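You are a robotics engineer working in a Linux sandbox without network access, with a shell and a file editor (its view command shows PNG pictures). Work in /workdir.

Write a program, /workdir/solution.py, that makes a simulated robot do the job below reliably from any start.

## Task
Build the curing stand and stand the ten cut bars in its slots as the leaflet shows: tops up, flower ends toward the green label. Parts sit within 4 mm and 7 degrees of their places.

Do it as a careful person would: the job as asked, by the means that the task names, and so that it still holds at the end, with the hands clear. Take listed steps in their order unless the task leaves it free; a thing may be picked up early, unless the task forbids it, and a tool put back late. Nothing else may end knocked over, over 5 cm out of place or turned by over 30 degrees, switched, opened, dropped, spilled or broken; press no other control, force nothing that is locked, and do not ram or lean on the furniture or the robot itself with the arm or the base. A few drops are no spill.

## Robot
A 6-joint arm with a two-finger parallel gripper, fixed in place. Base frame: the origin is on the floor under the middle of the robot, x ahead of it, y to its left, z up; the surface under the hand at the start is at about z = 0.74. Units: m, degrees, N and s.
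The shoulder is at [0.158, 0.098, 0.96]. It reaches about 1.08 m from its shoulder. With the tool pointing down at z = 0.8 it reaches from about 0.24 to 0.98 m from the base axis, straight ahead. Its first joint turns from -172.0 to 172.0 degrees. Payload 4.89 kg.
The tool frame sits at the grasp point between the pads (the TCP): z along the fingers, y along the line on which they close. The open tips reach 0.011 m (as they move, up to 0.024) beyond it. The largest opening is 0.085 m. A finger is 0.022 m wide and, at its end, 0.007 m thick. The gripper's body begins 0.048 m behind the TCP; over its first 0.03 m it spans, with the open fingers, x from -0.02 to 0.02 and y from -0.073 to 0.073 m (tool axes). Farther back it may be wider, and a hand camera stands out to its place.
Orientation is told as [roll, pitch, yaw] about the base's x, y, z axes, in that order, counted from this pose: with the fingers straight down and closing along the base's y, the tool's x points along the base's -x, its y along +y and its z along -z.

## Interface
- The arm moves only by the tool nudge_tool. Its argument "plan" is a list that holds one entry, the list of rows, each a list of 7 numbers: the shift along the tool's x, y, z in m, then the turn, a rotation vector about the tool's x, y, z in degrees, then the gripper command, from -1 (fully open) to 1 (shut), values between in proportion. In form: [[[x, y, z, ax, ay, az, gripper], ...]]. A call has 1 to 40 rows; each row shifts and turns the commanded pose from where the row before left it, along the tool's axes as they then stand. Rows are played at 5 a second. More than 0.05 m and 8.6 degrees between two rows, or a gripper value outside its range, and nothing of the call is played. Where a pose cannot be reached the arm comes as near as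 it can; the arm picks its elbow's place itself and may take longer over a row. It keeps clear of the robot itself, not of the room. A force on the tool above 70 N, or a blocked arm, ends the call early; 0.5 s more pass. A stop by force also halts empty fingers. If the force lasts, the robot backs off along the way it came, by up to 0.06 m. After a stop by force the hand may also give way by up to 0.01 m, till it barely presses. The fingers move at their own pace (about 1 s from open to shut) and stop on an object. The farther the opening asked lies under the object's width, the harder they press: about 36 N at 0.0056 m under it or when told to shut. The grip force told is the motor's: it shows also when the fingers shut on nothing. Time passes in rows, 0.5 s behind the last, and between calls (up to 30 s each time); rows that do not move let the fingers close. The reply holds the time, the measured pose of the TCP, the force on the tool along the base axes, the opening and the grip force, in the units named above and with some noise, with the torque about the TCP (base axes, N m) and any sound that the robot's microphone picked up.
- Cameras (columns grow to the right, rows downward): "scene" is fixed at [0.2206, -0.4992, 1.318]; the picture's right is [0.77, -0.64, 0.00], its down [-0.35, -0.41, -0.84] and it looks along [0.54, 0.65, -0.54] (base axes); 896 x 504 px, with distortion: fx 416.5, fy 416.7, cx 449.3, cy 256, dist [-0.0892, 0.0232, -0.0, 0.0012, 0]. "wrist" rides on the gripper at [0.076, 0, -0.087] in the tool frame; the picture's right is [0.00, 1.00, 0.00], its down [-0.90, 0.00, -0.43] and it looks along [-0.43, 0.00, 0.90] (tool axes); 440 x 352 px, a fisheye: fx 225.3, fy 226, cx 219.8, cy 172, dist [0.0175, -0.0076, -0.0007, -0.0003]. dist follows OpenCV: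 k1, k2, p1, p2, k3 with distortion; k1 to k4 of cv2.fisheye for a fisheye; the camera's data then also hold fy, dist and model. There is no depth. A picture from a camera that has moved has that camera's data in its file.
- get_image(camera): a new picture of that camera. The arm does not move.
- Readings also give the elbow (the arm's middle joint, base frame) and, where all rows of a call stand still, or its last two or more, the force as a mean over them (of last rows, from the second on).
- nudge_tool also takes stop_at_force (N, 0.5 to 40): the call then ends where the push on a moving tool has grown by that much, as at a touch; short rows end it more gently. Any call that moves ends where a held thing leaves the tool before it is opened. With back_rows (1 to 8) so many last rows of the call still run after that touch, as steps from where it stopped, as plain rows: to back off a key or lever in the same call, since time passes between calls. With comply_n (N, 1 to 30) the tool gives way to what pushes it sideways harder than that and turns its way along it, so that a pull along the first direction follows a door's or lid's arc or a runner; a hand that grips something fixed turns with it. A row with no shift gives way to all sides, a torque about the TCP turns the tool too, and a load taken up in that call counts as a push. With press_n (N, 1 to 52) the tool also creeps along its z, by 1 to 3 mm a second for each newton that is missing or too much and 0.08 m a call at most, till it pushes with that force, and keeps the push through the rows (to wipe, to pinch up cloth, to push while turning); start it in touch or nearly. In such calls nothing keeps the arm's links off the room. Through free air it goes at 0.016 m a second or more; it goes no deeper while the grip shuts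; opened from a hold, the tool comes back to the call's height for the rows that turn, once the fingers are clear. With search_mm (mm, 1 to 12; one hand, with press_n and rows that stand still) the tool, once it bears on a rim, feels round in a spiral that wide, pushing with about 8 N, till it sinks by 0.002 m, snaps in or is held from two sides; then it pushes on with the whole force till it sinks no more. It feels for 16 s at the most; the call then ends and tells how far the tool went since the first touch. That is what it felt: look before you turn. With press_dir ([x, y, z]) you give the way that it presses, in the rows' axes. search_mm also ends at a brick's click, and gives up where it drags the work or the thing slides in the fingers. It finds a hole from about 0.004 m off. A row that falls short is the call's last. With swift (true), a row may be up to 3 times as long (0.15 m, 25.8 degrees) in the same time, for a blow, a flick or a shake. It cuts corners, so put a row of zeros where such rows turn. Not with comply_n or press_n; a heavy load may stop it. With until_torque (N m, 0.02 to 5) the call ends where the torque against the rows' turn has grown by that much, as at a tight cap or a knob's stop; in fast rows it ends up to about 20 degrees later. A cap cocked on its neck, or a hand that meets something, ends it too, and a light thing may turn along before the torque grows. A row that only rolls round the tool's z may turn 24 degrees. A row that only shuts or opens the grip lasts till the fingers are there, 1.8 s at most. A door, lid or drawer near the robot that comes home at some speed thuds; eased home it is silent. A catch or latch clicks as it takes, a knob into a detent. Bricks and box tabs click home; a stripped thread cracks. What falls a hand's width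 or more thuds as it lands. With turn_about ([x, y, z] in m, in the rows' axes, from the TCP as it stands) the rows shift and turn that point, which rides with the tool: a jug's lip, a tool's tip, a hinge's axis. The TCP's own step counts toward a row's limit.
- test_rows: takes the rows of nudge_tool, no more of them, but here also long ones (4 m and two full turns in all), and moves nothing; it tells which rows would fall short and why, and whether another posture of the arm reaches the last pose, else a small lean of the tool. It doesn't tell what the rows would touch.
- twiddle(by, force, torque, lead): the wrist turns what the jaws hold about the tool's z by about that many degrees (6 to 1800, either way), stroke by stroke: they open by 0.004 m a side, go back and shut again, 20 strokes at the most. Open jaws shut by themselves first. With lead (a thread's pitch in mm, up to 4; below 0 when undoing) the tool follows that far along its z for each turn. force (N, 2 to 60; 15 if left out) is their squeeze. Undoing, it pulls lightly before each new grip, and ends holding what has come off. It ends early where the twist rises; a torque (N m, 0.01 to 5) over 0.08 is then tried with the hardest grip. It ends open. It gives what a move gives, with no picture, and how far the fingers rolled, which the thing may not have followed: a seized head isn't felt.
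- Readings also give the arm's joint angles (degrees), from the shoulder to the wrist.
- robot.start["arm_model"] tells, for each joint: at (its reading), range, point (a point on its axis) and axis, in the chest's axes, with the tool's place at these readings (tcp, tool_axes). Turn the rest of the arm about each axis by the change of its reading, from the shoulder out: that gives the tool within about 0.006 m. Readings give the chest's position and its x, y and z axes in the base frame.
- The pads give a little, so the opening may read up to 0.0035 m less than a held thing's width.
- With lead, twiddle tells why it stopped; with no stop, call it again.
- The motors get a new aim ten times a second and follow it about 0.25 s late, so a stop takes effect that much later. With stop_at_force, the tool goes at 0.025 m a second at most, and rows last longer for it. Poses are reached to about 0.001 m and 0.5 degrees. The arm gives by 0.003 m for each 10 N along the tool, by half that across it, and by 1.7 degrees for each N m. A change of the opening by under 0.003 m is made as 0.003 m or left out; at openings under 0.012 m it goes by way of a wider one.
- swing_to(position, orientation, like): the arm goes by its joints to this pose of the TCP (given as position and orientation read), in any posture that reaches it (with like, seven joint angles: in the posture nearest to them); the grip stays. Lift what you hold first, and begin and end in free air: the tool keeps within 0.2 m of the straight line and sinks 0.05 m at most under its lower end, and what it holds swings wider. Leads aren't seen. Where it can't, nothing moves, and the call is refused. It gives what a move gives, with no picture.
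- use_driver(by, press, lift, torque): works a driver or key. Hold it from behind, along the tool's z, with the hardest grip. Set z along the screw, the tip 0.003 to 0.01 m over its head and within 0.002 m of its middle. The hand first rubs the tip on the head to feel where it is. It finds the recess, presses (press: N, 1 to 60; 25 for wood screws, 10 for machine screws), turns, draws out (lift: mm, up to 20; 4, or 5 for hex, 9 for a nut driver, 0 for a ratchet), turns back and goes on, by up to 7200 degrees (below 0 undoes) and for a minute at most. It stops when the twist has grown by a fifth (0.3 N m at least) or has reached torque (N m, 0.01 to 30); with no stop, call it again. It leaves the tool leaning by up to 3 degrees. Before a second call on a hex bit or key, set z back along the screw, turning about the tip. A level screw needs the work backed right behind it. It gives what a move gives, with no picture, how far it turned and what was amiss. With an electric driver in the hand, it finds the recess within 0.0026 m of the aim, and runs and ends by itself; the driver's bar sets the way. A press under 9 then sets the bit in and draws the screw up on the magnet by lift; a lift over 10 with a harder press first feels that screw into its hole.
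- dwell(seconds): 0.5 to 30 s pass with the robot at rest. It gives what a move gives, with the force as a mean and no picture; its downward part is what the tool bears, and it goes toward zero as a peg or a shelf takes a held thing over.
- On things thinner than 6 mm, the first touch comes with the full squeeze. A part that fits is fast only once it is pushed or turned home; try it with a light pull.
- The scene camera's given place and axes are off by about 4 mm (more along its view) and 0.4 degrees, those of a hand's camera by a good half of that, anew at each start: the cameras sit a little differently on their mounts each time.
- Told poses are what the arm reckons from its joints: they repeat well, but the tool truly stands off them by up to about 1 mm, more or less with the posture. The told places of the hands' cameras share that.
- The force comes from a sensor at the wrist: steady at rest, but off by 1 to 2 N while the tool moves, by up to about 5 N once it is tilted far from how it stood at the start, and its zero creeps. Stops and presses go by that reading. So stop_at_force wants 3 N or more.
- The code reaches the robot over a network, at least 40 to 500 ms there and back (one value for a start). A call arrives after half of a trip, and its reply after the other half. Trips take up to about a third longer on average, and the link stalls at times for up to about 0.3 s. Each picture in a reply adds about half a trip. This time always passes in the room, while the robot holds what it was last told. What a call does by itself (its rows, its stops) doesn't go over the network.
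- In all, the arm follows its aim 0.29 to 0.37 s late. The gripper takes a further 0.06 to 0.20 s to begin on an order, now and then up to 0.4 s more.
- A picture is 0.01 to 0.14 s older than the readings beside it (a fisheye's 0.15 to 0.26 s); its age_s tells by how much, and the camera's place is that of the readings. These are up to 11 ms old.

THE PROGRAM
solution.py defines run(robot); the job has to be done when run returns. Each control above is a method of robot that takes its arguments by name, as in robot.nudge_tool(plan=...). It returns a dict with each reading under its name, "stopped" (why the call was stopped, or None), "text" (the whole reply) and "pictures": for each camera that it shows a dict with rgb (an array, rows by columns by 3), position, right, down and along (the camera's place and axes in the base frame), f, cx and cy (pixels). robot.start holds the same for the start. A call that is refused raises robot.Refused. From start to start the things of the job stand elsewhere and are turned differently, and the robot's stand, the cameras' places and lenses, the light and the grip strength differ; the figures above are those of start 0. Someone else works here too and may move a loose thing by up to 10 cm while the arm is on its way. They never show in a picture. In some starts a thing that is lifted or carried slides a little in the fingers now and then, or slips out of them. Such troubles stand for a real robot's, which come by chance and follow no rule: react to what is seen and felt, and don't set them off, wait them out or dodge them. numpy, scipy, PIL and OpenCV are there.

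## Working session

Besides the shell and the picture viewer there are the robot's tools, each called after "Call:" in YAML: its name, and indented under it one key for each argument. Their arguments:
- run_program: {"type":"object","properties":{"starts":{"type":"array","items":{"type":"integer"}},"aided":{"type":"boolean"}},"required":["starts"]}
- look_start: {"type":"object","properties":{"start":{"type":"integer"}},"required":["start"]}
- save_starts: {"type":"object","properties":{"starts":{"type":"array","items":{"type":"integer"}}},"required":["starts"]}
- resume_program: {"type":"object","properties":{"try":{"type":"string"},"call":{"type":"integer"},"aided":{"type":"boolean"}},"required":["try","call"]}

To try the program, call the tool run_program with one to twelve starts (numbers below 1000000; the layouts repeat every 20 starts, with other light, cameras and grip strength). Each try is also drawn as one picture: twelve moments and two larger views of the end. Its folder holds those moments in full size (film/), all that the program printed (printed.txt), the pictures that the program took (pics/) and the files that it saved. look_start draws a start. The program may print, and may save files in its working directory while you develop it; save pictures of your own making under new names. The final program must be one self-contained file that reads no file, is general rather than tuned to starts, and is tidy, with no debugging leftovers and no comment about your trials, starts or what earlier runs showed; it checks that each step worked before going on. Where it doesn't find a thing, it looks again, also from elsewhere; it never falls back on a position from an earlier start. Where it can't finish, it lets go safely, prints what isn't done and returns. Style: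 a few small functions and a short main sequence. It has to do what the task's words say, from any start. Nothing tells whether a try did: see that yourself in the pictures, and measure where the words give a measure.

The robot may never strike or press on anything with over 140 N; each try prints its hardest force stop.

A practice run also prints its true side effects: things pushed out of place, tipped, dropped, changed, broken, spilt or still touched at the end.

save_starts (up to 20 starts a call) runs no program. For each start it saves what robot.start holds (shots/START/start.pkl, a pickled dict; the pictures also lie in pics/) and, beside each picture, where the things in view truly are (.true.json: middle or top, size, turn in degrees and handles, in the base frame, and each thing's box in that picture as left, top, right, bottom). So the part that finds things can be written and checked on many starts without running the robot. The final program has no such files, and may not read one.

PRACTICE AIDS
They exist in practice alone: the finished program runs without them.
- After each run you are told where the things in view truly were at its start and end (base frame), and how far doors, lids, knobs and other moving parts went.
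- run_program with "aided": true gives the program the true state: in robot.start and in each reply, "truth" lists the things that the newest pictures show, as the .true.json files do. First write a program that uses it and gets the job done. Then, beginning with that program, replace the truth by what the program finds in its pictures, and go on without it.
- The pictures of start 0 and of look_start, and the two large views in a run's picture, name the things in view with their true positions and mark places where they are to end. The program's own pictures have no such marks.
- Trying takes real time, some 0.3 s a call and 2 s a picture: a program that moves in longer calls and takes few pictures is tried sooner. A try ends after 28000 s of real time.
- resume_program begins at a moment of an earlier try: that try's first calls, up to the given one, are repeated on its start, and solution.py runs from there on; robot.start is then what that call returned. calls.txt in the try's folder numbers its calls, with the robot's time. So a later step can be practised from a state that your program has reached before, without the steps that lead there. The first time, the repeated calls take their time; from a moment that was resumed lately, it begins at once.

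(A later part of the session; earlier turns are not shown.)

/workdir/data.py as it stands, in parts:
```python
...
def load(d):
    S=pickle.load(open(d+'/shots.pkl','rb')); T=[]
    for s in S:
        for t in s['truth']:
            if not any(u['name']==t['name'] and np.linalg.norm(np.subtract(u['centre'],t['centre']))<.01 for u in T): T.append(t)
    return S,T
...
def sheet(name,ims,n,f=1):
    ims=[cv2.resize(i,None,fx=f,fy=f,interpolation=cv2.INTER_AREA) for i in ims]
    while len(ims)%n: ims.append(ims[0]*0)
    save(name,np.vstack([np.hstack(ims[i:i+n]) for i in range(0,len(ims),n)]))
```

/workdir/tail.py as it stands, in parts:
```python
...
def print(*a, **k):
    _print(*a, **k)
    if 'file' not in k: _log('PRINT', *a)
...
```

```bash
cd /workdir && cat src/e_main.py
```

```text
# ---------------------------------------------------------------- the workplace

TABLE_MIDDLE = (0.7, 0)


def is_at(thing, goal):
    offset = inverse(goal) @ thing.pose
    if thing.kind is POST:
        return np.linalg.norm(offset[:3, 3]) < 0.006 and abs(offset[2, 2]) > 0.993
    if thing.kind is DECK:
        return np.linalg.norm(offset[:3, 3]) < 0.005 and min(abs(offset[0, 0]), offset[2, 2]) > 0.999
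    return np.linalg.norm(offset[:3, 3]) < 0.005 and offset[0, 0] > 0.993 and offset[2, 2] > 0.98


def shift(things, plate, pose):
    """Move things along with a plate that is now seen at this pose."""
    change = pose @ inverse(plate.pose)
    for thing in things:
        thing.pose = change @ thing.pose


def label_share(pose, views):
    """How much of the label's place on a plate's -x side is dark or green."""
    counts = np.array([[view.compare(pose[None], patch((-0.056, 0.07, 0.004), -0.14 * Y, 0.011 * Z, colour, 0.003))
                        for view in views] for colour in (GREEN, DARK)]).sum(1)[..., 0]
    return (counts[:, 0] + counts[:, 1]).sum() / (2 * counts[0, 1] + 50)


def table_spots(views, things):
    """Points on the mat that are well away from its edges and from unknown things."""
    grid = mesh(np.linspace(0.3, 0.9, 61), np.linspace(-0.6, 0.6, 121), TABLE).reshape(61, 121, 3)
    covered = clearance(grid[:, :, None] + 0.01 * Z, 0, things) < 0.009
    mat = cv2.medianBlur(np.uint8(covered | (sum(view.vote(grid, MAT) for view in views) > 0.5)), 3)
    spots = grid[::2, ::2][cv2.erode(mat, np.ones((11, 11)))[::2, ::2] > 0]
    return spots[np.hypot(spots[:, 0], spots[:, 1]) < 0.82]


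class Bench:
    """The arm, and what is known of the things on the table."""

    def __init__(self, robot):
        self.robot, self.arm, self.lens = robot, Arm(robot), Lens(robot.start["pictures"]["wrist"])
        self.things = [Thing(kind) for kind in [BASE, DECK, LEAFLET] + [BOARD] * 2 + [POST] * 4 + [BAR] * 10]
        self.base, self.deck = self.things[:2]
        self.spots, self.roofed = None, []

    def known(self, *but):
        return [thing for thing in self.things if thing.pose is not None and thing not in but]

    def missing(self, kind=None):
        return [thing for thing in self.things if thing.pose is None and kind in (thing.kind, None)]

    def steps(self):
        """The leaflet's steps in their order: what goes where."""
        level = top = raised(self.base.pose, DECK_HEIGHT)
        if self.deck.pose is not None and is_at(self.deck, level):
            top = min(self.deck.pose @ turn("z", [0, 180]), key=lambda pose: apart(pose, level)[1])
        return [("lower bars", BAR, self.base.pose @ frame(SLOTS + (BASE_PLATE + 0.038) * Z)),
                ("posts", POST, self.base.pose @ frame(HOLES + (BASE_PLATE + POST_SHAFT / 2) * Z)),
                ("upper deck", DECK, level[None]),
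                ("upper bars", BAR, top @ frame(SLOTS + (DECK_PLATE + 0.038) * Z))]

    def seated(self):
        steps = self.steps() if self.base.pose is not None else []
        return [thing for _, kind, goals in steps for thing in self.known()
                if thing.kind is kind and any(is_at(thing, goal) for goal in goals)]

    def open_steps(self):
        if self.base.pose is None:
            raise Trouble("the stand's base is not in sight")
        steps = [(name, kind, [goal for goal in goals if not any(is_at(t, goal) for t in self.known() if t.kind is kind)])
                 for name, kind, goals in self.steps()]
        return [step for step in steps if step[2]]

    def travel(self, goal, held=None, grasp=None):
        load = cargo(held.kind, grasp, self.arm.aim) if held else None
        way = route(self.arm.aim, goal, round(self.arm.width, 3) if held else self.arm.opening, self.known(held), load)
        if way is None:
            raise Trouble("there is no clear way")
        self.arm.move(*way, step=0.025 if held else 0.04)

    def look(self):
        picture = self.robot.get_image(camera="wrist")["pictures"]["wrist"]
        return View(self.lens, picture, self.arm.pose, min(self.arm.width, WIDEST))

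    def look_from(self, stations):
        """One view from each station, taken at the first of its poses that the hand can get to."""
        views = []
        for poses in stations[::-1 if apart(stations[-1][0], self.arm.pose) < apart(stations[0][0], self.arm.pose) else 1]:
            for pose in poses[room(poses, WIDEST, self.known(), spare=0.008) > 0.015][:1]:
                if route(self.arm.aim, pose, self.arm.opening, self.known()):
                    self.travel(pose)
                    self.arm.grip(WIDEST)
                    views.append(self.look())
        if len(views) < 2:
            raise Trouble("the hand can't get to where it would see")
        return views

    def overview(self, swing=0):
        """Views of the whole table from high above."""
        stations = ((0.6, -0.3, 0), (0.72, -0.36, 80), (0.72, -0.04, 80), (0.58, 0, 0), (0.6, 0.32, 0), (0.72, 0.38, -80))
        back = frame(np.outer([0, -0.04, -0.08, -0.12], X))
        return self.look_from([back @ frame((x, y, TABLE + 0.34)) @ turn("z", yaw + swing) @ DOWN for x, y, yaw in stations])

    def orbit(self, spot, swing=0):
        """Close views of a spot from four sides."""
        tall = self.deck.pose is not None and np.linalg.norm(self.deck.pose[:2, 3] - spot[:2]) < 0.24
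        level = self.deck.pose[2, 3] if tall else TABLE
        facing = frame((*spot[:2], level + 0.03)) @ turn("z", np.degrees(np.arctan2(spot[1], spot[0])) - 12 + swing)
        poses = np.array([frame((0.04 - height * np.tan(np.radians(lean + 20)), 0, height)) @ turn("y", -lean) @ DOWN
                          for lean in (12, 0, -12, -24) for height in (0.17, 0.22, 0.28)])
        pulls = frame(np.outer([0, -0.04, -0.08, -0.14], facing[:3, 0]))[:, None]
        return self.look_from([(pulls @ facing @ turn("z", yaw) @ poses).reshape(-1, 4, 4) for yaw in (-100, -10, 70, 150)])

    def focus(self, views, thing):
        for view in views:
            view.focus(thing.kind, self.known(thing))

    def refit(self, thing, views):
        """Fit a thing to the views, and forget its place unless they show it there."""
        others = self.known(thing)
        if thing.kind.edges is not None:
            tilted, match = Thing(thing.kind, thing.pose), align([thing], views)
            if thing.pose[2, 3] > TABLE + 0.001 and (better := align([tilted], views, FREE)) > match + 0.1:
                thing.pose, match = tilted.pose, better
            there = match > 0.4
        else:
            pose = fit(thing.kind, thing.pose, views, thing.kind.freedom, 0.001)
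            if thing.kind is POST:
                pose = raised(pose, max(0, -clearance(carry(pose, np.outer([-0.5, 0.5], POST_SHAFT * Z)), 0, others)))
            agreement, _, witnesses = judge(thing.kind, pose, views)
            if thing in self.seated() and agreement < judge(thing.kind, thing.pose, views)[0] + 0.07:
                pose, witnesses = thing.pose, 2
            thing.pose = pose
            there = agreement > 0.15 and witnesses >= 2 and clearance(carry(pose, thing.kind.shell), 0, others) < 0.012
        if not there:
            thing.pose = None
        return there

    def find(self, thing, views, spot, reach, freedom):
        self.focus(views, thing)
        thing.pose = search(thing.kind, views, self.known(thing), spot, reach, freedom)
        return thing.pose is not None

    def find_missing(self, views, spot, *searches):
        for kind, freedom in searches:
            for thing in self.missing(kind):
                if not (self.find(thing, views, spot, 0.17, freedom) and self.refit(thing, views)):
                    break

    def survey(self, spot, swing=0):
        """Look round a spot: check on what should be there, and find what is missing."""
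        views = self.orbit(spot, swing)
        self.find_missing(views, spot, (DECK, LEVEL), (DECK, FREE))
        if self.deck.pose is not None:
            seated = self.seated()
            self.roofed = [t for t in seated + [self.base] if self.deck in seated and t.pose[2, 3] < TABLE + 0.1]
        for thing in self.known(*self.roofed)[::-1]:
            if np.linalg.norm(thing.pose[:2, 3] - spot[:2]) < 0.19 and thing.kind is not LEAFLET:
                self.focus(views, thing)
                if judge(thing.kind, thing.pose, views)[1] > 0.8:
                    self.refit(thing, views)
        self.find_missing(views, spot, (BASE, LEVEL), (BOARD, LEVEL), (DECK, LEVEL), (BAR, FREE), (POST, FREE))
        if self.roofed and self.deck.pose is not None and abs(self.deck.pose[2, 3] - TABLE - DECK_HEIGHT) < 0.003:
            offset = inverse(self.base.pose) @ self.deck.pose
            level = twist(np.r_[offset[:2, 3], 0, 0, 0, np.arctan(offset[1, 0] / offset[0, 0])])
            shift(self.roofed, self.base, self.base.pose @ level)

    def take_stock(self, spots, swing=0):
        """Survey the spots, then wherever the overview hints at a missing thing."""
        for spot in spots:
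            self.survey(spot, swing)
        views, fruitless = self.missing() and self.overview(swing), 0
        while self.missing() and fruitless < 3:
            wanted = self.missing()
            hint = Thing(wanted[fruitless % len(wanted)].kind)
            if self.find(hint, views, TABLE_MIDDLE, 0.6, hint.kind.freedom):
                self.survey(hint.pose[:3, 3], swing - 25 * fruitless)
            fruitless += len(self.missing()) >= len(wanted)

    def first_look(self, swing=0):
        """Find the plates, tell the base by its label, calibrate the camera on them, and find the rest."""
        views, plates = self.overview(swing), [self.base, self.deck]
        self.lens.mount, self.lens.tint = np.eye(4), mat_tint([view.rgb for view in views])
        for thing in self.things:
            thing.pose = None
        for thing in self.things[:5]:
            area = (self.base.pose[:3, 3] + 0.3 * X, 0.35) if thing.kind is LEAFLET else (TABLE_MIDDLE, 0.55)
            if not self.find(thing, views, *area, LEVEL):
                raise Trouble(f"the {thing.kind.name} is not in sight")
        views += self.orbit((self.base.pose + self.deck.pose)[:3, 3] / 2, swing)
        self.focus(views, Thing(BAR))
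        sides = [(a.pose @ flip, b.pose) for a, b in (plates, plates[::-1]) for flip in turn("z", [0, 180])]
        self.base.pose, self.deck.pose = max(sides, key=lambda poses: label_share(poses[0], views))
        spots = table_spots(views, self.known())
        for view in views:
            view.focus(BASE, [])
        if align(plates, views, calibrate=True) < 0.7:
            raise Trouble("the plates do not match their models")
        self.spots = spots
        self.take_stock(sorted((board.pose[:3, 3] for board in self.things[3:5]), key=lambda spot: -spot[1]))


# ---------------------------------------------------------------- choosing the next move

WAITING = {BAR: [np.eye(4), turn("y", [90, -90])], POST: [turn("y", 90)], DECK: [np.eye(4)]}


def rest_places(bench, thing, rests):
    """Free places where a part can wait, lying in one of these ways; the nearest come first."""
    spots = np.concatenate([bench.spots] + [carry(board.pose, mesh(np.linspace(-0.07, 0.02, 5), np.linspace(-0.09, 0.09, 9), BOARD_PLATE))
                                            for board in bench.known() if board.kind is BOARD])
    gaps = clearance(spots[:, None] + 0.07 * Z, 0.07, bench.known(thing))
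    distances = np.linalg.norm(spots - thing.pose[:3, 3], axis=1)
    poses = (turn("z", range(0, 360, 15))[:, None] @ rests).reshape(-1, 4, 4)
    poses[:, 2, 3] = -carry(poses, thing.kind.shell)[..., 2].min(1)
    for spot in spots[np.argsort(distances - 12 * np.minimum(gaps, 0))[[0, 3, 10, 25, 60, 120]]]:
        yield frame(spot) @ poses


def gap(thing, other):
    return box_distance(carry(inverse(other.pose) @ thing.pose, thing.kind.shell), other.kind.boxes).min()


def choices(bench, kind, goals):
    """Parts to move, each with places to try and the plate that these belong to, the most useful first."""
    def stray(thing):
        footprints = np.abs(carry(inverse([plate.pose for plate in plates]) @ thing.pose, thing.kind.shell))
        return thing.kind in (BAR, POST) and (footprints < (0.055, 0.14, 1)).all(-1).any()

    def order(thing):
        x, y, _ = (inverse(bench.base.pose) @ thing.pose)[:3, 3]
        return not stray(thing), np.hypot(x, y) + 0.4 * (y > 0.2)

    plates = [thing for thing in bench.known() if thing.kind in (BASE, DECK)]
    loose = sorted((thing for thing in bench.known(*bench.seated()) if thing.kind is kind or stray(thing)), key=order)
    movable = [t for t in bench.known(*loose) if t.kind in (BAR, POST) or t.kind is DECK and t.pose[2, 3] < TABLE + 0.01]
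    for thing in loose[:1] + sorted(loose[1:] + [t for t in movable if loose and gap(loose[0], t) < 0.03], key=lambda t: gap(loose[0], t)):
        if thing in loose and thing.kind is kind:
            for goal in goals if kind is POST else sorted(goals, key=lambda goal: -apart(goal, thing.pose)[0]):
                yield thing, goal[None], bench.deck if goal[2, 3] > TABLE + 0.13 else bench.base
        for rests in WAITING[thing.kind] if thing.waits < 4 else ():
            for places in rest_places(bench, thing, rests):
                yield thing, places, None


def choose(bench, kind, goals, variety):
    for thing, ends, plate in choices(bench, kind, goals):
        others = bench.known(thing)
        strays = bench.known(thing, plate, bench.base, *bench.seated()) if plate else others
        ends = ends[clearance(carry(raised(ends, 0.006), thing.kind.shell), 0.004, strays) > 0]
        for plan in plans(thing, ends, others, variety) if len(ends) else ():
            start, end = plan.start @ plan.grasp, raised(plan.goal @ plan.grasp, POISE)
            load, opening = cargo(thing.kind, plan.grasp, start), min(bench.arm.opening, plan.grip.opening)
            if route(start, end, plan.grip.width, others, load) and route(bench.arm.aim, raised(start, HOVER), opening, bench.known()):
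                return thing, plan, plate
    raise Trouble(f"no {kind.name} can be taken")


# ---------------------------------------------------------------- handling

NUDGES = 0.0025 * np.array([(0, 0, 0), (1, 0, 0), (-1, 0, 0), (0, 1, 0), (0, -1, 0), (2, 0, 0), (-2, 0, 0), (3, 0, 0), (-3, 0, 0)])


def pick(bench, thing, plan):
    """Check that a part is still there, take it, and give the tool's pose in the part's frame."""
    arm, name = bench.arm, thing.kind.name
    arm.grip(min(arm.opening, plan.grip.opening))
    bench.travel(raised(plan.start @ plan.grasp, HOVER))
    arm.grip(plan.grip.opening)
    views, seen = [bench.look()], Thing(thing.kind, plan.start)
    bench.focus(views, thing)
    if thing.kind is DECK:
        there = align([seen], views) > 0.5
    else:
        seen.pose = fit(thing.kind, plan.start, views, FREE, 0.01)
        there = judge(thing.kind, seen.pose, views)[0] > 0.1
    if not there or apart(seen.pose, plan.start)[0] > 0.004:
        raise Trouble(f"the {name} is not where it was")
    pose = (seen.pose if thing.kind is DECK else plan.start) @ plan.grasp
    if arm.move(pose, step=0.005, touch=6) and arm.pose[2, 3] > pose[2, 3] + 0.003:
        raise Trouble(f"the fingers met something on the way to the {name}")
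    reached = (plan.grasp @ inverse(pose) @ arm.pose)[:3, 3]
    arm.grip(0)
    if not -0.005 < arm.width - plan.grip.width < 0.003:
        raise Trouble(f"the fingers did not close on the {name}")
    return frame(reached * (1 - np.abs(plan.grasp[:3, 1])), plan.grasp[:3, :3])


def aim_again(bench, thing, goal, grasp, before, plate):
    """Look whether the part has slid in the fingers or the plate has moved; give the goal and grasp as they now are."""
    view, closing = bench.look(), np.abs(grasp[:3, 1])
    hand = inverse(view.camera) @ bench.arm.pose
    thing.pose = view.camera @ track(thing.kind, hand @ inverse(grasp), before, view, np.r_[1 - closing, closing])
    if thing.kind is POST:
        bench.focus([view], thing)
        thing.pose = bench.arm.pose @ inverse(grasp)
        slid, turned = (fit(POST, thing.pose, [view], np.array([0, 0, 1, 0, free, 0]), 0.002) for free in (0, 1))
        thing.pose = turned if apart(turned, thing.pose)[1] > 2.5 else slid
    if plate and thing.kind is not DECK:
        bench.focus([view], plate)
        seen, place_on_plate = Thing(plate.kind, plate.pose), inverse(plate.pose) @ goal
        match = align([seen], [view])
        if match < 0.25:
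            raise Trouble(f"the {plate.kind.name} is not where it was")
        if match > 0.8:
            shift(bench.seated() + [bench.base], plate, seen.pose)
            goal = plate.pose @ place_on_plate
    return goal, inverse(thing.pose) @ bench.arm.pose


def lower(arm, thing, goal, grasp, nudges):
    """Lower the held part, with each nudge in turn, till it is felt to rest at its full depth."""
    for nudge in nudges:
        seat = goal @ frame(nudge) @ grasp
        arm.move(raised(seat, 0.021), step=0.01)
        arm.move(raised(seat, -0.008), step=0.0025, touch=5)
        if arm.pose[2, 3] < seat[2, 3] + (0.004 if thing.kind is DECK else 0.006):
            thing.pose = goal
            return
    raise Trouble(f"the {thing.kind.name} does not go down")


def place(bench, thing, plan, grasp, plate):
    """Carry the held part to its goal and seat it; put it back if that fails."""
    before = bench.look()
    try:
        bench.travel(raised(plan.goal @ grasp, POISE), thing, grasp)
        lower(bench.arm, thing, *aim_again(bench, thing, plan.goal, grasp, before, plate), NUDGES[:9 if plate else 1])
    except Trouble:
        if bench.arm.holding():
            bench.travel(raised(plan.start @ grasp, POISE), thing, grasp)
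            tries = 9 if thing.kind is POST and plan.start[2, 2] > 0.99 else 1
            lower(bench.arm, thing, *aim_again(bench, thing, plan.start, grasp, before, None), NUDGES[:tries])
        raise


def let_go(arm, opening):
    arm.grip(opening)
    ways = frame(np.outer([0.055, 0.04, 0.02, 0], Z)) @ arm.aim
    arm.move(ways[np.argmax(posture(ways, 0.004)[0])], step=0.015)


def advance(bench, setbacks):
    """Make the next move of the first open step, and inspect the stand when that step is complete."""
    _, kind, goals = bench.open_steps()[0]
    thing, plan, plate = choose(bench, kind, goals, 0.3 * setbacks)
    try:
        place(bench, thing, plan, pick(bench, thing, plan), plate)
    except Trouble:
        thing.pose = None
        let_go(bench.arm, max(plan.grip.opening, round(min(bench.arm.width + 0.004, WIDEST), 3)))
        raise
    let_go(bench.arm, release_opening(plan.grip))
    thing.waits = 0 if plate else thing.waits + 1
    if plate and len(goals) == 1:
        bench.take_stock([bench.base.pose[:3, 3]])


def run(robot):
    bench, setbacks, undone = Bench(robot), 0, ["everything"]
    for _ in range(60):
        try:
            if bench.spots is None:
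                bench.first_look(-10 * setbacks)
            elif setbacks:
                bench.take_stock([bench.arm.pose[:3, 3]], 10 - 10 * setbacks)
            undone = [f"{name} ({len(goals)} missing)" for name, _, goals in bench.open_steps()]
            if not undone:
                break
            advance(bench, setbacks)
            setbacks = 0
        except (Trouble, robot.Refused) as trouble:
            print(f"Looking again: {trouble}")
            setbacks += 1
            if setbacks == 6:
                break
    print("Not done: " + ", ".join(undone) if undone else "The stand is built and holds all ten bars.")
```

```bash
cd /workdir && cat build.py tail.py chaos.py ed.py sm.py rv.py plantest.py && ls runs
```

```text
import sys,glob,numpy as np
W=np.load('/workdir/W.npy').T
s=''.join(open(f).read() for f in sorted(glob.glob('/workdir/src/[a-z]_*.py')))
s=s.replace('@@W@@',',\n'.join('    ['+', '.join(f'{v+0:g}' for v in r)+']' for r in W))
open('/workdir/core.py','w').write(s)
if len(sys.argv)>1: open('/workdir/solution.py','w').write(s+''.join(open(f).read() for f in sys.argv[1:] if f!='final'))


# ---------------------------------------------------------------- dev tail
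import pickle, time, traceback
_LOG = open('log.txt', 'w'); _S = dict(n=0, t=0, truth=[], bench=None, views=[], last=None)
def _log(*a): print('[%d %.0f]' % (_S['n'], _S['t']), *a, file=_LOG, flush=True)
_print = print
def print(*a, **k):
    _print(*a, **k)
    if 'file' not in k: _log('PRINT', *a)
class _Spy:
    def __init__(s, robot): s._r = robot; s.start = robot.start; s.Refused = robot.Refused
    def __getattr__(s, name):
        def call(**k):
            r = getattr(s._r, name)(**k); _S['n'] += 1; _S['t'] = r.get('t', _S['t'])
            if r.get('truth') is not None: _S['truth'] = r['truth']
            if name == 'get_image': _S['last'] = r['pictures'][k['camera']]
            else: _S['reply'] = r
            if r.get('stopped') and 'as was asked' not in r['stopped']: _log('STOP', r['stopped'], r.get('contact_force'))
            if r.get('heard'): _log('HEARD', r['heard'])
            for key in r:
                if 'reach' in key: _log('REACH', key, r[key])
            return r
        return call
_NAMES = dict(base='base', deck='deck', post='post', bar='soap')
def _centre(t): return (t.pose @ frame((0, 0, dict(base=.016, deck=.013).get(t.kind.name, 0))))[:3, 3]
def _err(t):
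    if t.pose is None: return t.kind.name + ' ?'
    c = _centre(t); s = '%s(%.0f %.0f %.0f)' % (t.kind.name, *(c * 1000))
    T = [u for u in _S['truth'] if _NAMES.get(t.kind.name, '#') in u['name']]
    if T:
        u = min(T, key=lambda u: np.linalg.norm(c - u['centre']))
        s += ' e(%.1f %.1f %.1f) tilt %s' % (*((c - u['centre']) * 1000), u.get('tilt'))
        if t.kind is not POST and t.pose[2, 2] > .9: s += '/%.1f dyaw %.1f' % (np.degrees(np.arccos(min(1, t.pose[2, 2]))), (np.degrees(np.arctan2(t.pose[1, 0], t.pose[0, 0])) - u['yaw']) % 180 - 90)
    return s
def _wrap(owner, name, after):
    f = getattr(owner, name) if owner else globals()[name]
    def g(*a, **k):
        t0 = time.process_time()
        r = f(*a, **k); after(r, time.process_time() - t0, *a, **k); return r
    setattr(owner, name, g) if owner else globals().__setitem__(name, g)
def _desc(T): return '%+.0f/%.0f' % (np.degrees(np.arccos(min(1, -T[2, 2]))) * np.sign(T[0, 2] + 1e-6), np.degrees(last_joint(T)))
def _looked(r, dt, b):
    _S['bench'] = b
    _S['views'].append(dict(n=_S['n'], pic=_S['last'], hand=b.arm.pose, width=b.arm.width, truth=_S['truth'], poses=[t.pose for t in b.things], mount=b.lens.mount, tint=b.lens.tint))
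_wrap(Bench, 'look', _looked)
_wrap(Bench, 'survey', lambda r, dt, b, spot, *a, **k: _log('survey', np.round(spot[:2], 3), '%.0fs' % dt, 'missing', [t.kind.name for t in b.missing()], *['\n      ' + _err(t) for t in b.known() if np.linalg.norm(t.pose[:2, 3] - spot[:2]) < .19]))
_wrap(None, 'choose', lambda r, dt, *a: _log('choose %.0fs' % dt, r and (_err(r[0]), r[1].grip.opening, _desc(r[1].start @ r[1].grasp), _desc(r[1].goal @ r[1].grasp), np.round(r[1].goal[:3, 3], 3).tolist(), r[2] and r[2].kind.name)))
_wrap(None, 'pick', lambda r, dt, b, t, p: _log('picked w %.1f f %.0f' % (b.arm.width * 1000, _S['reply']['finger_force'])))
_wrap(None, 'place', lambda r, dt, b, t, *a: _log('placed', _err(t), 'F', _S['reply']['contact_force']))
_wrap(None, 'align', lambda r, dt, p, v, *a, **k: _log('  align %.2f' % r, len(v), _err(p[0])))
_wrap(None, 'judge', lambda r, dt, kind, pose, v: _log('  judge', _err(Thing(kind, pose)), len(v), np.round(r, 2)) if len(v) < 3 else None)
def _tracked(r, dt, kind, pose, before, after, f):
    d = inverse(pose) @ r
    _S['views'][-1]['track'] = (kind.name, pose, f)
    _log('  track %.1fs' % dt, np.round(d[:3, 3] * 1000, 1), np.round(Rotation.from_matrix(d[:3, :3]).as_rotvec(degrees=True), 1), 'was', _err(Thing(kind, after.camera @ pose)).split(' e')[-1], 'now', _err(Thing(kind, after.camera @ r)).split(' e')[-1])
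_wrap(None, 'track', _tracked)
def _moved(r, dt, arm, *g, **k):
    if k.get('touch') == 5: _log('  touch', r, 'dz %.1f' % ((arm.pose[2, 3] - g[0][2, 3] - .008) * 1000), _S['reply']['contact_force'], _S['reply']['moment'])
_wrap(Arm, 'move', _moved)
def _aimed(r, dt, b, t, goal, grasp, *a):
    was = b.arm.pose @ inverse(grasp); d = inverse(was) @ t.pose
    _log('  aim', _err(Thing(t.kind, was)).split(' e')[-1].split('/')[0], '' if np.allclose(d, np.eye(4), atol=1e-5) else '> %s r%.1f' % (_err(t).split(' e')[-1].split(' t')[0], Rotation.from_matrix(d[:3, :3]).as_rotvec(degrees=True) @ np.abs(grasp[:3, 1])))
_wrap(None, 'aim_again', _aimed)
_fm = Bench.find_missing
def _find_missing(self, *a):
    m = self.missing(); _fm(self, *a)
    for t in m:
        if t.pose is not None and _S['n'] > 40: _log('FOUND', _err(t).split('/')[0])
Bench.find_missing = _find_missing
_run = run
def run(robot):
    try: _run(_Spy(robot))
    except Exception: _log(traceback.format_exc()); _print(traceback.format_exc()[-400:])
    _log('cpu %.0f' % time.process_time())
    pickle.dump(_S['views'], open('views.pkl', 'wb'))

_P = dict(drop=dict(bar=.25, post=.3, deck=.25), slide=dict(bar=.15, post=.4, deck=.3))
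_travel = Bench.travel
def _chaos(self, goal, held=None, grasp=None):
    R = _S.setdefault('rng', np.random.default_rng(int(abs(sum(self.robot.start['position'])) * 1e5)))
    arm = self.arm
    if held and not getattr(held, 'hit', 0):
        held.hit = 1; u = R.random(); k = held.kind.name
        if u < _P['drop'][k]:
            way = route(arm.aim, goal, round(arm.width, 3), self.known(held), cargo(held.kind, grasp, arm.aim)); P = [arm.aim]
            if way:
                for g in way: P += [*between(P[-1], g, .025)]
                P = np.array(P[:R.integers(2, len(P)) + 1][:39]); st = inverse(P[:-1]) @ P[1:]
                rows = np.c_[st[:, :3, 3], Rotation.from_matrix(st[:, :3, :3]).as_rotvec(degrees=True), np.ones(len(st))]
                rows[-2:, 6] = max(-1, 1 - 2 * (arm.width + .005) / WIDEST)
                arm.note(self.robot.nudge_tool(plan=[rows.tolist()])); arm.aim = P[-1]; arm.opening = round(min(WIDEST, arm.width), 3)
                _log('DROP at', np.round(P[-1, :3, 3], 3)); raise Trouble('test drop')
        elif u < _P['drop'][k] + _P['slide'][k]:
            d = R.uniform(.003, .02) * (.3 if k == 'deck' else 1); r = R.uniform(-5, 5) * (R.random() < .6)
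            if posture(raised(arm.aim, d) @ turn('y', r))[0]:
                arm.grip(min(WIDEST, arm.width + .008)); arm.move(raised(arm.aim, d) @ turn('y', r)); arm.grip(0); _log('SLIDE %.0f %.0f' % (d * 1e3, r))
    _travel(self, goal, held, grasp)
Bench.travel = _chaos
def sub(f,*pairs):
    s=open(f).read()
    for a,b in zip(pairs[::2],pairs[1::2]):
        assert s.count(a)==1,(s.count(a),a)
        s=s.replace(a,b)
    open(f,'w').write(s)
def cut(f,a,b,new):
    s=open(f).read(); i=s.index(a); j=s.index(b,i+1) if b else len(s)
    open(f,'w').write(s[:i]+new+s[j:])
A,B,C,D,E=['/workdir/src/'+n+'.py' for n in ('a_base','b_models','c_vision','d_plan','e_main')]
# compact log summary
import sys,glob,re
for d in sorted(glob.glob('/workdir/runs/'+sys.argv[1]+'*')):
    print('==',d.split('/')[-1],end='')
    for l in open(d+'/log.txt'):
        if not l.startswith('['): continue
        n=l[1:].split()[0]; t=l.split('] ',1)[1].strip()
        if t.startswith('choose'):
            m=re.match(r"choose (\d+)s \('(\w+).*?', ([\d.]+), '(.*?)/.*?', '(.*?)/.*?', .*, (.*)\)",t)
            print(f"\n{n} {m[2]}{'*' if m[6]=='None' else ''} {float(m[3])*1e3:.0f} {m[4]}>{m[5]}"+(f' {m[1]}s' if int(m[1])>5 else ''),end='')
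        elif t.startswith('aim'): print(' '+t[4:].replace(' tilt ','t'),end='')
        elif t.startswith('touch'): print(' dz'+t.split()[3]+('' if 'True' in t else '!'),end='')
        elif t.startswith('align'):
            m=re.match(r"align (\S+) (\d+) (\w).*?(e\(\S+ \S+)?( \S+\) tilt.*)?$",t)
            if m[2]=='1' or float(m[1])<.6: print(f" {m[3]}{m[1][1:]}{(m[4] or 'e(')[1:]})",end='')
        elif t.startswith('PRINT'): print(f'\n  !{n}',t[6:].replace('Looking again: ','')[:70],end='')
        elif t.startswith('survey') and "missing []" not in t and int(n)>30: print(f'\n  {n}',t[:90],end='')
        elif t.startswith(('REACH','HEARD','Trace','cpu','DROP','SLIDE','FOUND')): print(' <'+t[:60]+'>',end='')
    print()
import sys,pickle,glob; sys.path.insert(0,'/workdir')
from core import *
import data
KINDS=[BASE, DECK, LEAFLET] + [BOARD] * 2 + [POST] * 4 + [BAR] * 10
def loadrun(d):
    d=glob.glob('/workdir/runs/'+d+'*')[0] if not d.startswith('/') else d
    S=pickle.load(open(d+'/views.pkl','rb')); L=Lens(S[0]['pic']); L.mount=S[-1]['mount']; L.tint=S[-1]['tint']
    return {s['n']:s for s in S},L
def mk(s,L):
    v=View(L,s['pic'],s['hand'],min(s['width'],WIDEST)); return v,[Thing(k,p) for k,p in zip(KINDS,s['poses'])]
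def tr(s,name,p):
    T=[u for u in s['truth'] if name in u['name']]
    return min(T,key=lambda u:np.linalg.norm(np.subtract(u['centre'],p))) if T else None
if __name__=='__main__':
    S,L=loadrun(sys.argv[1]); ims=[]
    for a in sys.argv[2:]:
        n=min(S,key=lambda k:abs(k-int(a.rstrip('r')))); v,T=mk(S[n],L); im=data.overlay(v,[] if a.endswith('r') else T); cv2.putText(im,str(n),(10,40),0,1.2,(255,255,0),2); ims.append(im)
    data.sheet('rv',ims,min(len(ims),2 if len(ims)<5 else 3),1 if len(ims)==1 else .75 if len(ims)<5 else .55)
import sys,time,json,pickle; sys.path.insert(0,'/workdir')
from core import *
def mkbench(i):
    T={}
    for c in ('scene','wrist'):
        for t in json.load(open(f'/workdir/shots/{i}/pics/000_{c}.true.json'))['things']: T[(t['name'],tuple(t['centre']))]=t
    class R: start=pickle.load(open(f'/workdir/shots/{i}/start.pkl','rb'))
    b=Bench(R); g=lambda n:sorted([t for t in T.values() if n in t['name']],key=lambda t:t['centre'][1])
    P=lambda t:frame(t['centre'])@turn('z',t['yaw']+90)
    b.base.pose=raised(P(g('base')[0]),-.016); b.deck.pose=raised(P(g('deck')[0]),-.013); b.things[2].pose=b.base.pose@frame((.11,0,0))
    po=g('post')
    for k in (0,1): b.things[3+k].pose=(P(po[2*k])+P(po[2*k+1]))/2@frame((-.075,0,-.075))
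    for k in range(4): b.things[5+k].pose=P(po[k])
    for k,t in enumerate(g('soap')): b.things[9+k].pose=P(t)@turn('y',-90)
    b.spots=mesh(np.arange(-.2,.05,.02)+b.base.pose[0,3],np.arange(-.55,.55,.02),TABLE); b.spots=b.spots[np.hypot(*b.spots.T[:2])<.82]
    return b
def desc(T): return '%+.0f/%.0f'%(np.degrees(np.arccos(min(1,-T[2,2])))*np.sign(T[0,2]+1e-6),np.degrees(last_joint(T)))
if __name__=='__main__':
  for i in map(int,sys.argv[1:]):
    b=mkbench(i); t0=time.time(); print(i,end=': ')
    for n in range(30):
        if not b.open_steps(): break
        name,kind,goals=b.open_steps()[0]; c=choose(b,kind,goals,0)
        if not c: print('STUCK',name,end=' '); break
        th,pl,plate=c; w=route(pl.start@pl.grasp,raised(pl.goal@pl.grasp,.035),pl.grip.width,b.known(th),carry(inverse(pl.grasp),th.kind.shell))
        print(kind.name[0]+('' if plate else '*')+'%.0f'%(pl.grip.opening*1000),desc(pl.start@pl.grasp)+'>'+desc(pl.goal@pl.grasp),'^%.0f'%(1000*(w[0][2,3]-(pl.start@pl.grasp)[2,3])),end='; ')
        th.pose=pl.goal; b.arm.aim=raised(pl.goal@pl.grasp,.04)
    print('%.0fs'%(time.time()-t0))
002_start7
003_start7
004_start8
005_start0
005_start1
005_start10
005_start11
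005_start13
005_start2
005_start3
005_start4
005_start5
005_start6
005_start7
005_start9
006_start3
007_start0
007_start11
007_start2
011_start14
011_start15
011_start30
011_start4
011_start41
011_start49
011_start5
011_start58
011_start64
011_start7
012_start8
013_start8
014_start0
014_start11
014_start2
014_start64
015_start0
015_start11
015_start2
015_start64
016_start1
016_start3
016_start5
016_start6
```

```bash
cd /workdir && grep -n '^\[' runs/016_start5/log.txt | awk -F'[][ ]' '$2>=283 && $2<=330' | cut -c1-220; echo; grep '^\[' runs/016_start1/log.txt | awk -F'[][ ]' '$2>=365' | grep -v 'align\|judge' | cut -c1-260 | head -40
```

```text
205:[284 638] PRINT Looking again: test drop
206:[293 657] FOUND bar(521 388 788) e(-0.4 -1.1 0.4) tilt 90
207:[293 657] survey [0.518 0.351] 2s missing [] 
211:[293 657] choose 0s ('bar(521 388 788) e(-0.4 -1.1 0.4) tilt 90', 0.04, '+55/12', '-35/-0', [0.637, 0.091, 0.908], 'deck')
212:[296 665]   judge bar(522 389 788) e(0.6 -0.5 0.2) tilt 90 1 [0.86 1.   1.  ]
213:[298 671] picked w 24.8 f 26
214:[301 677]   track 0.9s [-32.6   0.    5.6] [  0. -10.   0.] was (36.4 -3.4 -9.0) tilt 1/0.2 dyaw 0.1 now (3.9 -1.1 -3.4) tilt 1/10.0 dyaw 0.1
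215:[301 677]   align 0.69 1 deck(635 46 871) e(1.0 -1.1 -0.0) tilt 0/0.0 dyaw 0.2
216:[301 677]   aim (36.4 -3.4 -9.0) tilt 1 > (3.9 -1.1 -3.4) r-10.0
217:[303 683]   touch True dz 1.4 [-0.1, -1.4, 0.7] [0.08, -0.03, -0.19]
218:[303 683] placed bar(637 91 908) e(3.4 -1.2 -7.0) tilt 11/0.0 dyaw 0.1 F [-0.1, -1.4, 0.7]
219:[305 687] choose 0s ('bar(510 462 789) e(-0.3 -1.2 0.6) tilt 90', 0.04, '+50/21', '-40/2', [0.64, 0.136, 0.908], 'deck')
220:[308 694]   judge bar(511 463 788) e(0.6 -0.4 -0.1) tilt 90 1 [0.83 1.   1.  ]
221:[310 699] picked w 24.8 f 27
222:[313 705]   track 0.8s [ 0. -0.  0.] [ 0. -0.  0.] was (0.2 -0.1 0.9) tilt 1/0.1 dyaw -0.8 now (0.2 -0.1 0.9) tilt 1/0.1 dyaw -0.8
223:[313 705]   align 0.79 1 deck(635 46 871) e(0.5 -1.4 -0.0) tilt 0/0.0 dyaw 0.0
224:[313 705]   aim (0.2 -0.1 0.9) tilt 1 
225:[315 711]   touch True dz 0.7 [-1.0, -1.4, 0.6] [0.09, -0.07, -0.14]
226:[315 711] placed bar(640 136 908) e(0.4 -0.3 -0.0) tilt 0/0.0 dyaw 0.1 F [-1.0, -1.4, 0.6]
227:[326 732]   align 0.68 4 deck(634 46 871) e(0.2 -1.0 -0.0) tilt 0/0.0 dyaw 0.1
228:[326 732]   align 0.67 4 deck(634 46 871) e(0.1 -0.9 -0.2) tilt 0/0.2 dyaw 0.1
229:[326 732] survey [0.634 0.046] 2s missing [] 
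247:[326 732] PRINT The stand is built and holds all ten bars.
248:[326 732] cpu 82

[366 734] picked w 25.0 f 20
[368 740] STOP stopped in row 19: the arm was blocked (hand on something outside); the commanded pose is now the measured one [-1.4, -1.5, -2.1]
[370 744]   track 0.8s [0. 0. 0.] [-0. -0.  0.] was (-0.6 0.1 0.9) tilt 90 now (-0.6 0.1 0.9) tilt 90
[370 744]   aim (-0.6 0.1 0.9) tilt 90 
[372 749]   touch True dz -0.2 [-0.2, -0.4, 2.6] [0.03, 0.06, 0.07]
[374 752] PRINT Looking again: stopped in row 19: the arm was blocked (hand on something outside); the commanded pose is now the measured one
[383 767] FOUND bar(592 375 789) e(0.3 0.2 0.9) tilt 90
[383 767] survey [0.589 0.375] 3s missing [] 
[383 767] choose 3s ('bar(592 375 789) e(0.3 0.2 0.9) tilt 90', 0.04, '+30/33', '-60/-15', [0.6, 0.365, 0.787], None)
[388 785] picked w 25.0 f 20
[390 789] STOP stopped in row 18: the arm was blocked; the commanded pose is now the measured one [-1.6, -2.3, -2.6]
[392 792]   track 0.9s [-0. -0.  0.] [-0. -0. -0.] was (0.9 0.5 1.2) tilt 90 now (0.9 0.5 1.2) tilt 90
[392 792]   aim (0.9 0.5 1.2) tilt 90 
[394 798]   touch True dz 0.1 [-0.3, -0.3, 1.9] [0.04, 0.09, 0.09]
[396 801] PRINT Looking again: stopped in row 18: the arm was blocked; the commanded pose is now the measured one
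[405 818] FOUND bar(592 376 789) e(0.3 -0.3 0.8) tilt 90
[405 818] survey [0.567 0.378] 2s missing [] 
[405 818] choose 3s ('bar(592 376 789) e(0.3 -0.3 0.8) tilt 90', 0.04, '+30/33', '-60/-22', [0.599, 0.365, 0.787], None)
[410 832] picked w 25.0 f 20
[412 837] STOP stopped in row 16: the arm was blocked; the commanded pose is now the measured one [0.0, -1.7, -1.7]
[414 840]   track 0.9s [0. 0. 0.] [-0.  0. -0.] was (-0.6 0.9 0.6) tilt 90 now (-0.6 0.9 0.6) tilt 90
[414 840]   aim (-0.6 0.9 0.6) tilt 90 
[416 846]   touch True dz 0.3 [0.1, -0.1, 2.3] [-0.01, 0.13, 0.06]
[418 849] PRINT Looking again: stopped in row 16: the arm was blocked; the commanded pose is now the measured one
[427 866] FOUND bar(593 376 789) e(-0.3 -0.2 0.7) tilt 90
[427 866] survey [0.573 0.377] 3s missing [] 
[427 866] choose 2s ('bar(593 376 789) e(-0.3 -0.2 0.7) tilt 90', 0.04, '+30/34', '-60/-15', [0.599, 0.365, 0.787], None)
[432 880] picked w 25.0 f 20
[434 885] STOP stopped in row 19: the arm was blocked; the commanded pose is now the measured one [-1.0, -1.8, -2.3]
[436 889]   track 1.0s [0. 0. 0.] [-0.  0. -0.] was (-0.0 -0.2 0.0) tilt 90 now (-0.0 -0.2 0.0) tilt 90
[436 889]   aim (-0.0 -0.2 0.0) tilt 90 
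[438 894]   touch True dz -0.1 [-0.2, -0.5, 1.7] [0.07, 0.01, 0.1]
[440 897] PRINT Looking again: stopped in row 19: the arm was blocked; the commanded pose is now the measured one
[449 914] FOUND bar(593 376 789) e(-0.2 -0.3 0.7) tilt 90
[449 914] survey [0.567 0.379] 2s missing [] 
[449 914] choose 2s ('bar(593 376 789) e(-0.2 -0.3 0.7) tilt 90', 0.04, '+25/35', '-65/-19', [0.599, 0.365, 0.787], None)
[454 928] picked w 25.0 f 20
[456 932] STOP stopped in row 15: the arm was blocked; the commanded pose is now the measured one [-0.4, -1.8, -1.7]
[457 935] STOP stopped in row 12: the held thing left the tool; the commanded pose is now the measured one [0.4, 0.0, 1.3]
[459 938] PRINT Looking again: stopped in row 12: the held thing left the tool; the commanded pose is now the measured one
```

```bash
cd /workdir && ls runs/016_start1 runs/016_start1/film && sed -n '360,372p' runs/016_start1/calls.txt | cut -c1-200; python3 - <<'E'
import json
for c in ('scene',):
    for t in json.load(open(f'/workdir/shots/1/pics/000_{c}.true.json'))['things']:
        print(t['name'],t['centre'],t['size'],t.get('yaw'))
E
```

```text
runs/016_start1:
calls.txt
film
film.png
log.txt
pics
printed.txt
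solution.py
views.pkl

runs/016_start1/film:
00_0s.png
01_41s.png
02_86s.png
03_130s.png
04_192s.png
05_279s.png
06_346s.png
07_489s.png
08_682s.png
09_891s.png
10_989s.png
11_1136s.png
360 720.7 s nudge_tool
361 722.6 s nudge_tool
362 728.5 s nudge_tool
363 729.9 s nudge_tool
364 730.0 s get_image
365 733.2 s nudge_tool
366 734.5 s nudge_tool
367 734.6 s get_image
368 739.8 s nudge_tool
369 743.9 s nudge_tool
370 744.0 s get_image
371 746.4 s nudge_tool
372 749.3 s nudge_tool
curing stand base [0.684, -0.043, 0.756] [0.28, 0.11, 0.032] -91.0
upper deck [0.536, -0.037, 0.753] [0.28, 0.11, 0.026] -91.0
cut soap bar [0.591, 0.375, 0.788] [0.025, 0.078, 0.076] -97.0
cut soap bar [0.585, 0.326, 0.788] [0.025, 0.078, 0.076] -97.0
cut soap bar [0.579, 0.276, 0.788] [0.025, 0.078, 0.076] -97.0
cut soap bar [0.573, 0.226, 0.788] [0.025, 0.078, 0.076] -97.0
cut soap bar [0.567, 0.177, 0.788] [0.025, 0.078, 0.076] -97.0
stand post [0.692, 0.303, 0.815] [0.016, 0.016, 0.128] -97.0
stand post [0.682, 0.223, 0.815] [0.016, 0.016, 0.128] -97.0
cut soap bar [0.604, -0.242, 0.788] [0.025, 0.078, 0.076] -96.0
cut soap bar [0.598, -0.291, 0.788] [0.025, 0.078, 0.076] -96.0
cut soap bar [0.593, -0.341, 0.788] [0.025, 0.078, 0.076] -96.0
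cut soap bar [0.587, -0.391, 0.788] [0.025, 0.078, 0.076] -96.0
cut soap bar [0.581, -0.44, 0.788] [0.025, 0.078, 0.076] -96.0
stand post [0.705, -0.313, 0.815] [0.016, 0.016, 0.128] -96.0
stand post [0.696, -0.393, 0.815] [0.016, 0.016, 0.128] -96.0
```

View /workdir/runs/016_start1/film.png

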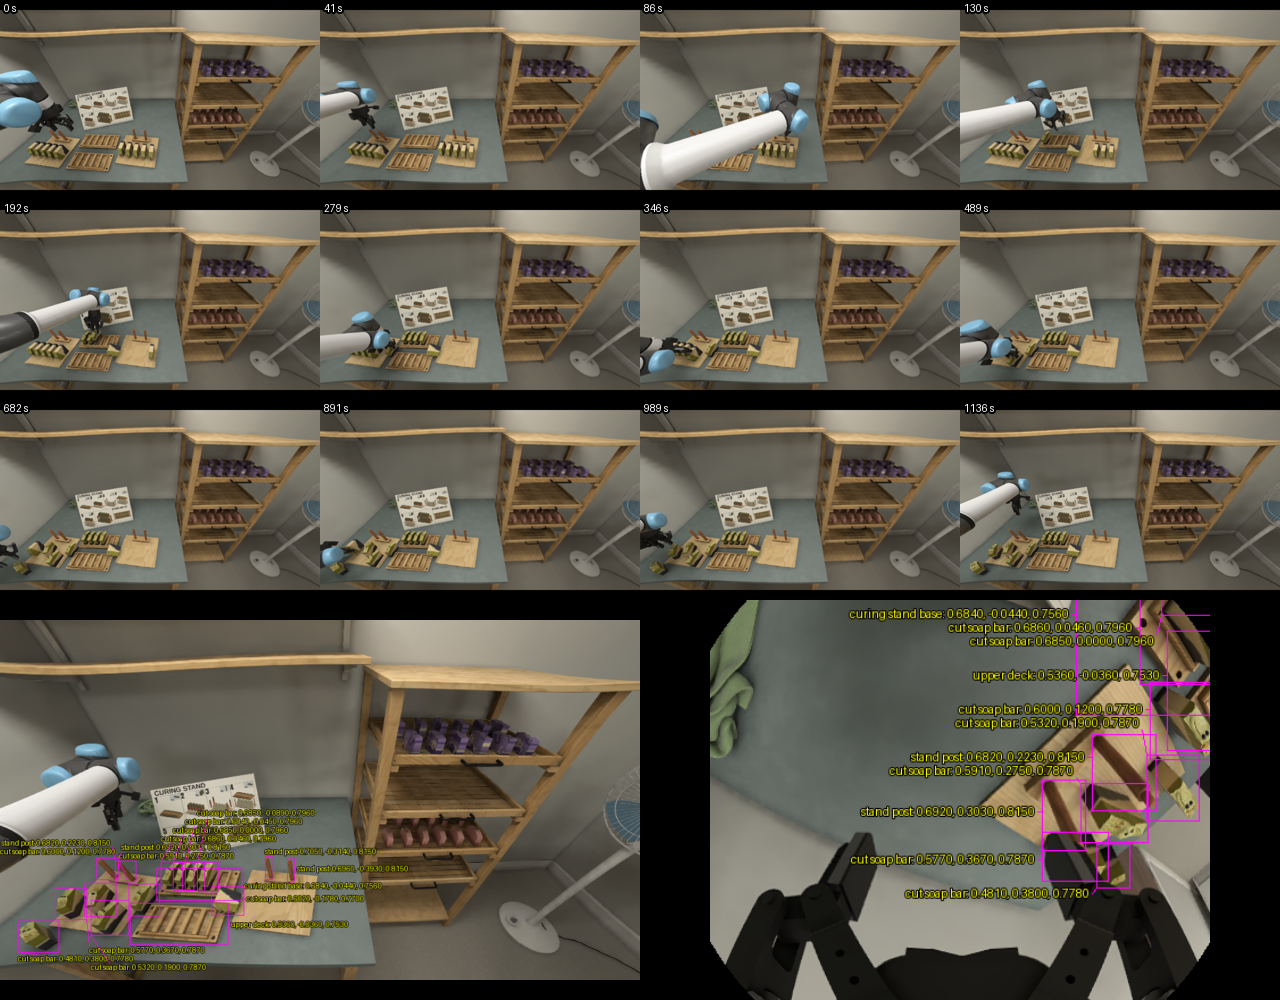

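```bash
cd /workdir && cat lib.py data.py | head -80
```

```text
import numpy as np, cv2, pickle, json
from scipy.spatial.transform import Rotation as Rot
def project(pic,P):
    P=np.asarray(P,float)
    d=(P-pic['position'])@np.array([pic['right'],pic['down'],pic['along']]).T
    k=pic['dist']
    if pic['model']=='fisheye':
        r=np.hypot(d[...,0],d[...,1])+1e-12; th=np.arctan2(r,d[...,2]); t2=th*th
        s=th*(1+t2*(k[0]+t2*(k[1]+t2*(k[2]+t2*k[3]))))/r
        x,y=d[...,0]*s,d[...,1]*s
    else:
        z=np.maximum(d[...,2],1e-3); a,b=d[...,0]/z,d[...,1]/z; r2=a*a+b*b
        s=1+r2*(k[0]+r2*(k[1]+r2*k[4]))
        x=a*s+2*k[2]*a*b+k[3]*(r2+2*a*a); y=b*s+k[2]*(r2+2*b*b)+2*k[3]*a*b
    return np.stack([pic['f']*x+pic['cx'],pic['fy']*y+pic['cy']],-1)
def rect(pic,o,u,v,w,h,res):
    a=(np.arange(int(round(w/res))+1)*res-w/2); b=(np.arange(int(round(h/res))+1)*res-h/2)
    P=np.asarray(o)+a[None,:,None]*np.asarray(u)+b[:,None,None]*np.asarray(v)
    uv=project(pic,P).astype(np.float32)
    return cv2.remap(pic['rgb'],uv[...,0],uv[...,1],cv2.INTER_CUBIC)
def grid(im,w,h,res,step=.01):
    im=im.copy()
    for i in range(-int(w/2/step),int(w/2/step)+1):
        x=int(round((i*step+w/2)/res))
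        cv2.putText(im,str(int(round(i*step*1000))),(x-10,12),0,.35,(255,255,0),1)
        for j in range(-int(h/2/step),int(h/2/step)+1):
            y=int(round((j*step+h/2)/res)); cv2.circle(im,(x,y),1,(255,0,255),-1)
            if i==0: cv2.putText(im,str(int(round(j*step*1000))),(0,y+4),0,.35,(255,255,0),1)
    return im
def save(n,im): cv2.imwrite('/workdir/v/'+n+'.png',np.ascontiguousarray(im[...,::-1]) if im.ndim==3 else im)
def loadpic(path):
    p=json.load(open(path[:-4]+'.json')); p={k:(np.array(v) if isinstance(v,list) else v) for k,v in p.items()}
    p['rgb']=np.ascontiguousarray(cv2.imread(path)[...,::-1]); return p
def axes(yaw):
    a=np.radians(yaw); return np.array([np.cos(a),np.sin(a),0]),np.array([-np.sin(a),np.cos(a),0])
from lib import *
import glob
SURV=sorted(glob.glob('/workdir/runs/007_start*')+glob.glob('/workdir/runs/011_start*'),key=lambda s:int(s.split('start')[-1]))
def load(d):
    S=pickle.load(open(d+'/shots.pkl','rb')); T=[]
    for s in S:
        for t in s['truth']:
            if not any(u['name']==t['name'] and np.linalg.norm(np.subtract(u['centre'],t['centre']))<.01 for u in T): T.append(t)
    return S,T
def overlay(view,things):
    import core as c
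    im=cv2.resize(view.rgb,None,fx=2,fy=2,interpolation=cv2.INTER_CUBIC)
    for t in things:
        if t.pose is None: continue
        for lo,hi in (t.kind.boxes[::9] if t.kind.name=='leaflet' else t.kind.boxes[:2 if t.kind.name=='bar' else 1]):
            V=c.mesh(*zip(lo,hi))
            for i in range(8):
                for b in (1,2,4):
                    if not i&b:
                        P=c.carry(c.inverse(view.camera)@t.pose,np.linspace(V[i],V[i|b],12))
                        if P[:,2].min()>-.05: cv2.polylines(im,[np.int32((view.lens.project(P)*2+.5)*16)],False,(255,0,255),1,cv2.LINE_AA,4)
    return im
def sheet(name,ims,n,f=1):
    ims=[cv2.resize(i,None,fx=f,fy=f,interpolation=cv2.INTER_AREA) for i in ims]
    while len(ims)%n: ims.append(ims[0]*0)
    save(name,np.vstack([np.hstack(ims[i:i+n]) for i in range(0,len(ims),n)]))
```

```bash
cd /workdir && cat > /tmp/t.py <<'E'
import sys; sys.path.insert(0,'/workdir')
from lib import *; import data
ims=[]
for i in range(20):
    p=pickle.load(open(f'/workdir/shots/{i}/start.pkl','rb'))['pictures']['scene']
    im=p['rgb'].copy(); cv2.putText(im,str(i),(10,50),0,1.6,(255,255,0),3); ims.append(im)
data.sheet('a',ims,4,.4)
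E
./py /tmp/t.py
```

```text
(no output)
```

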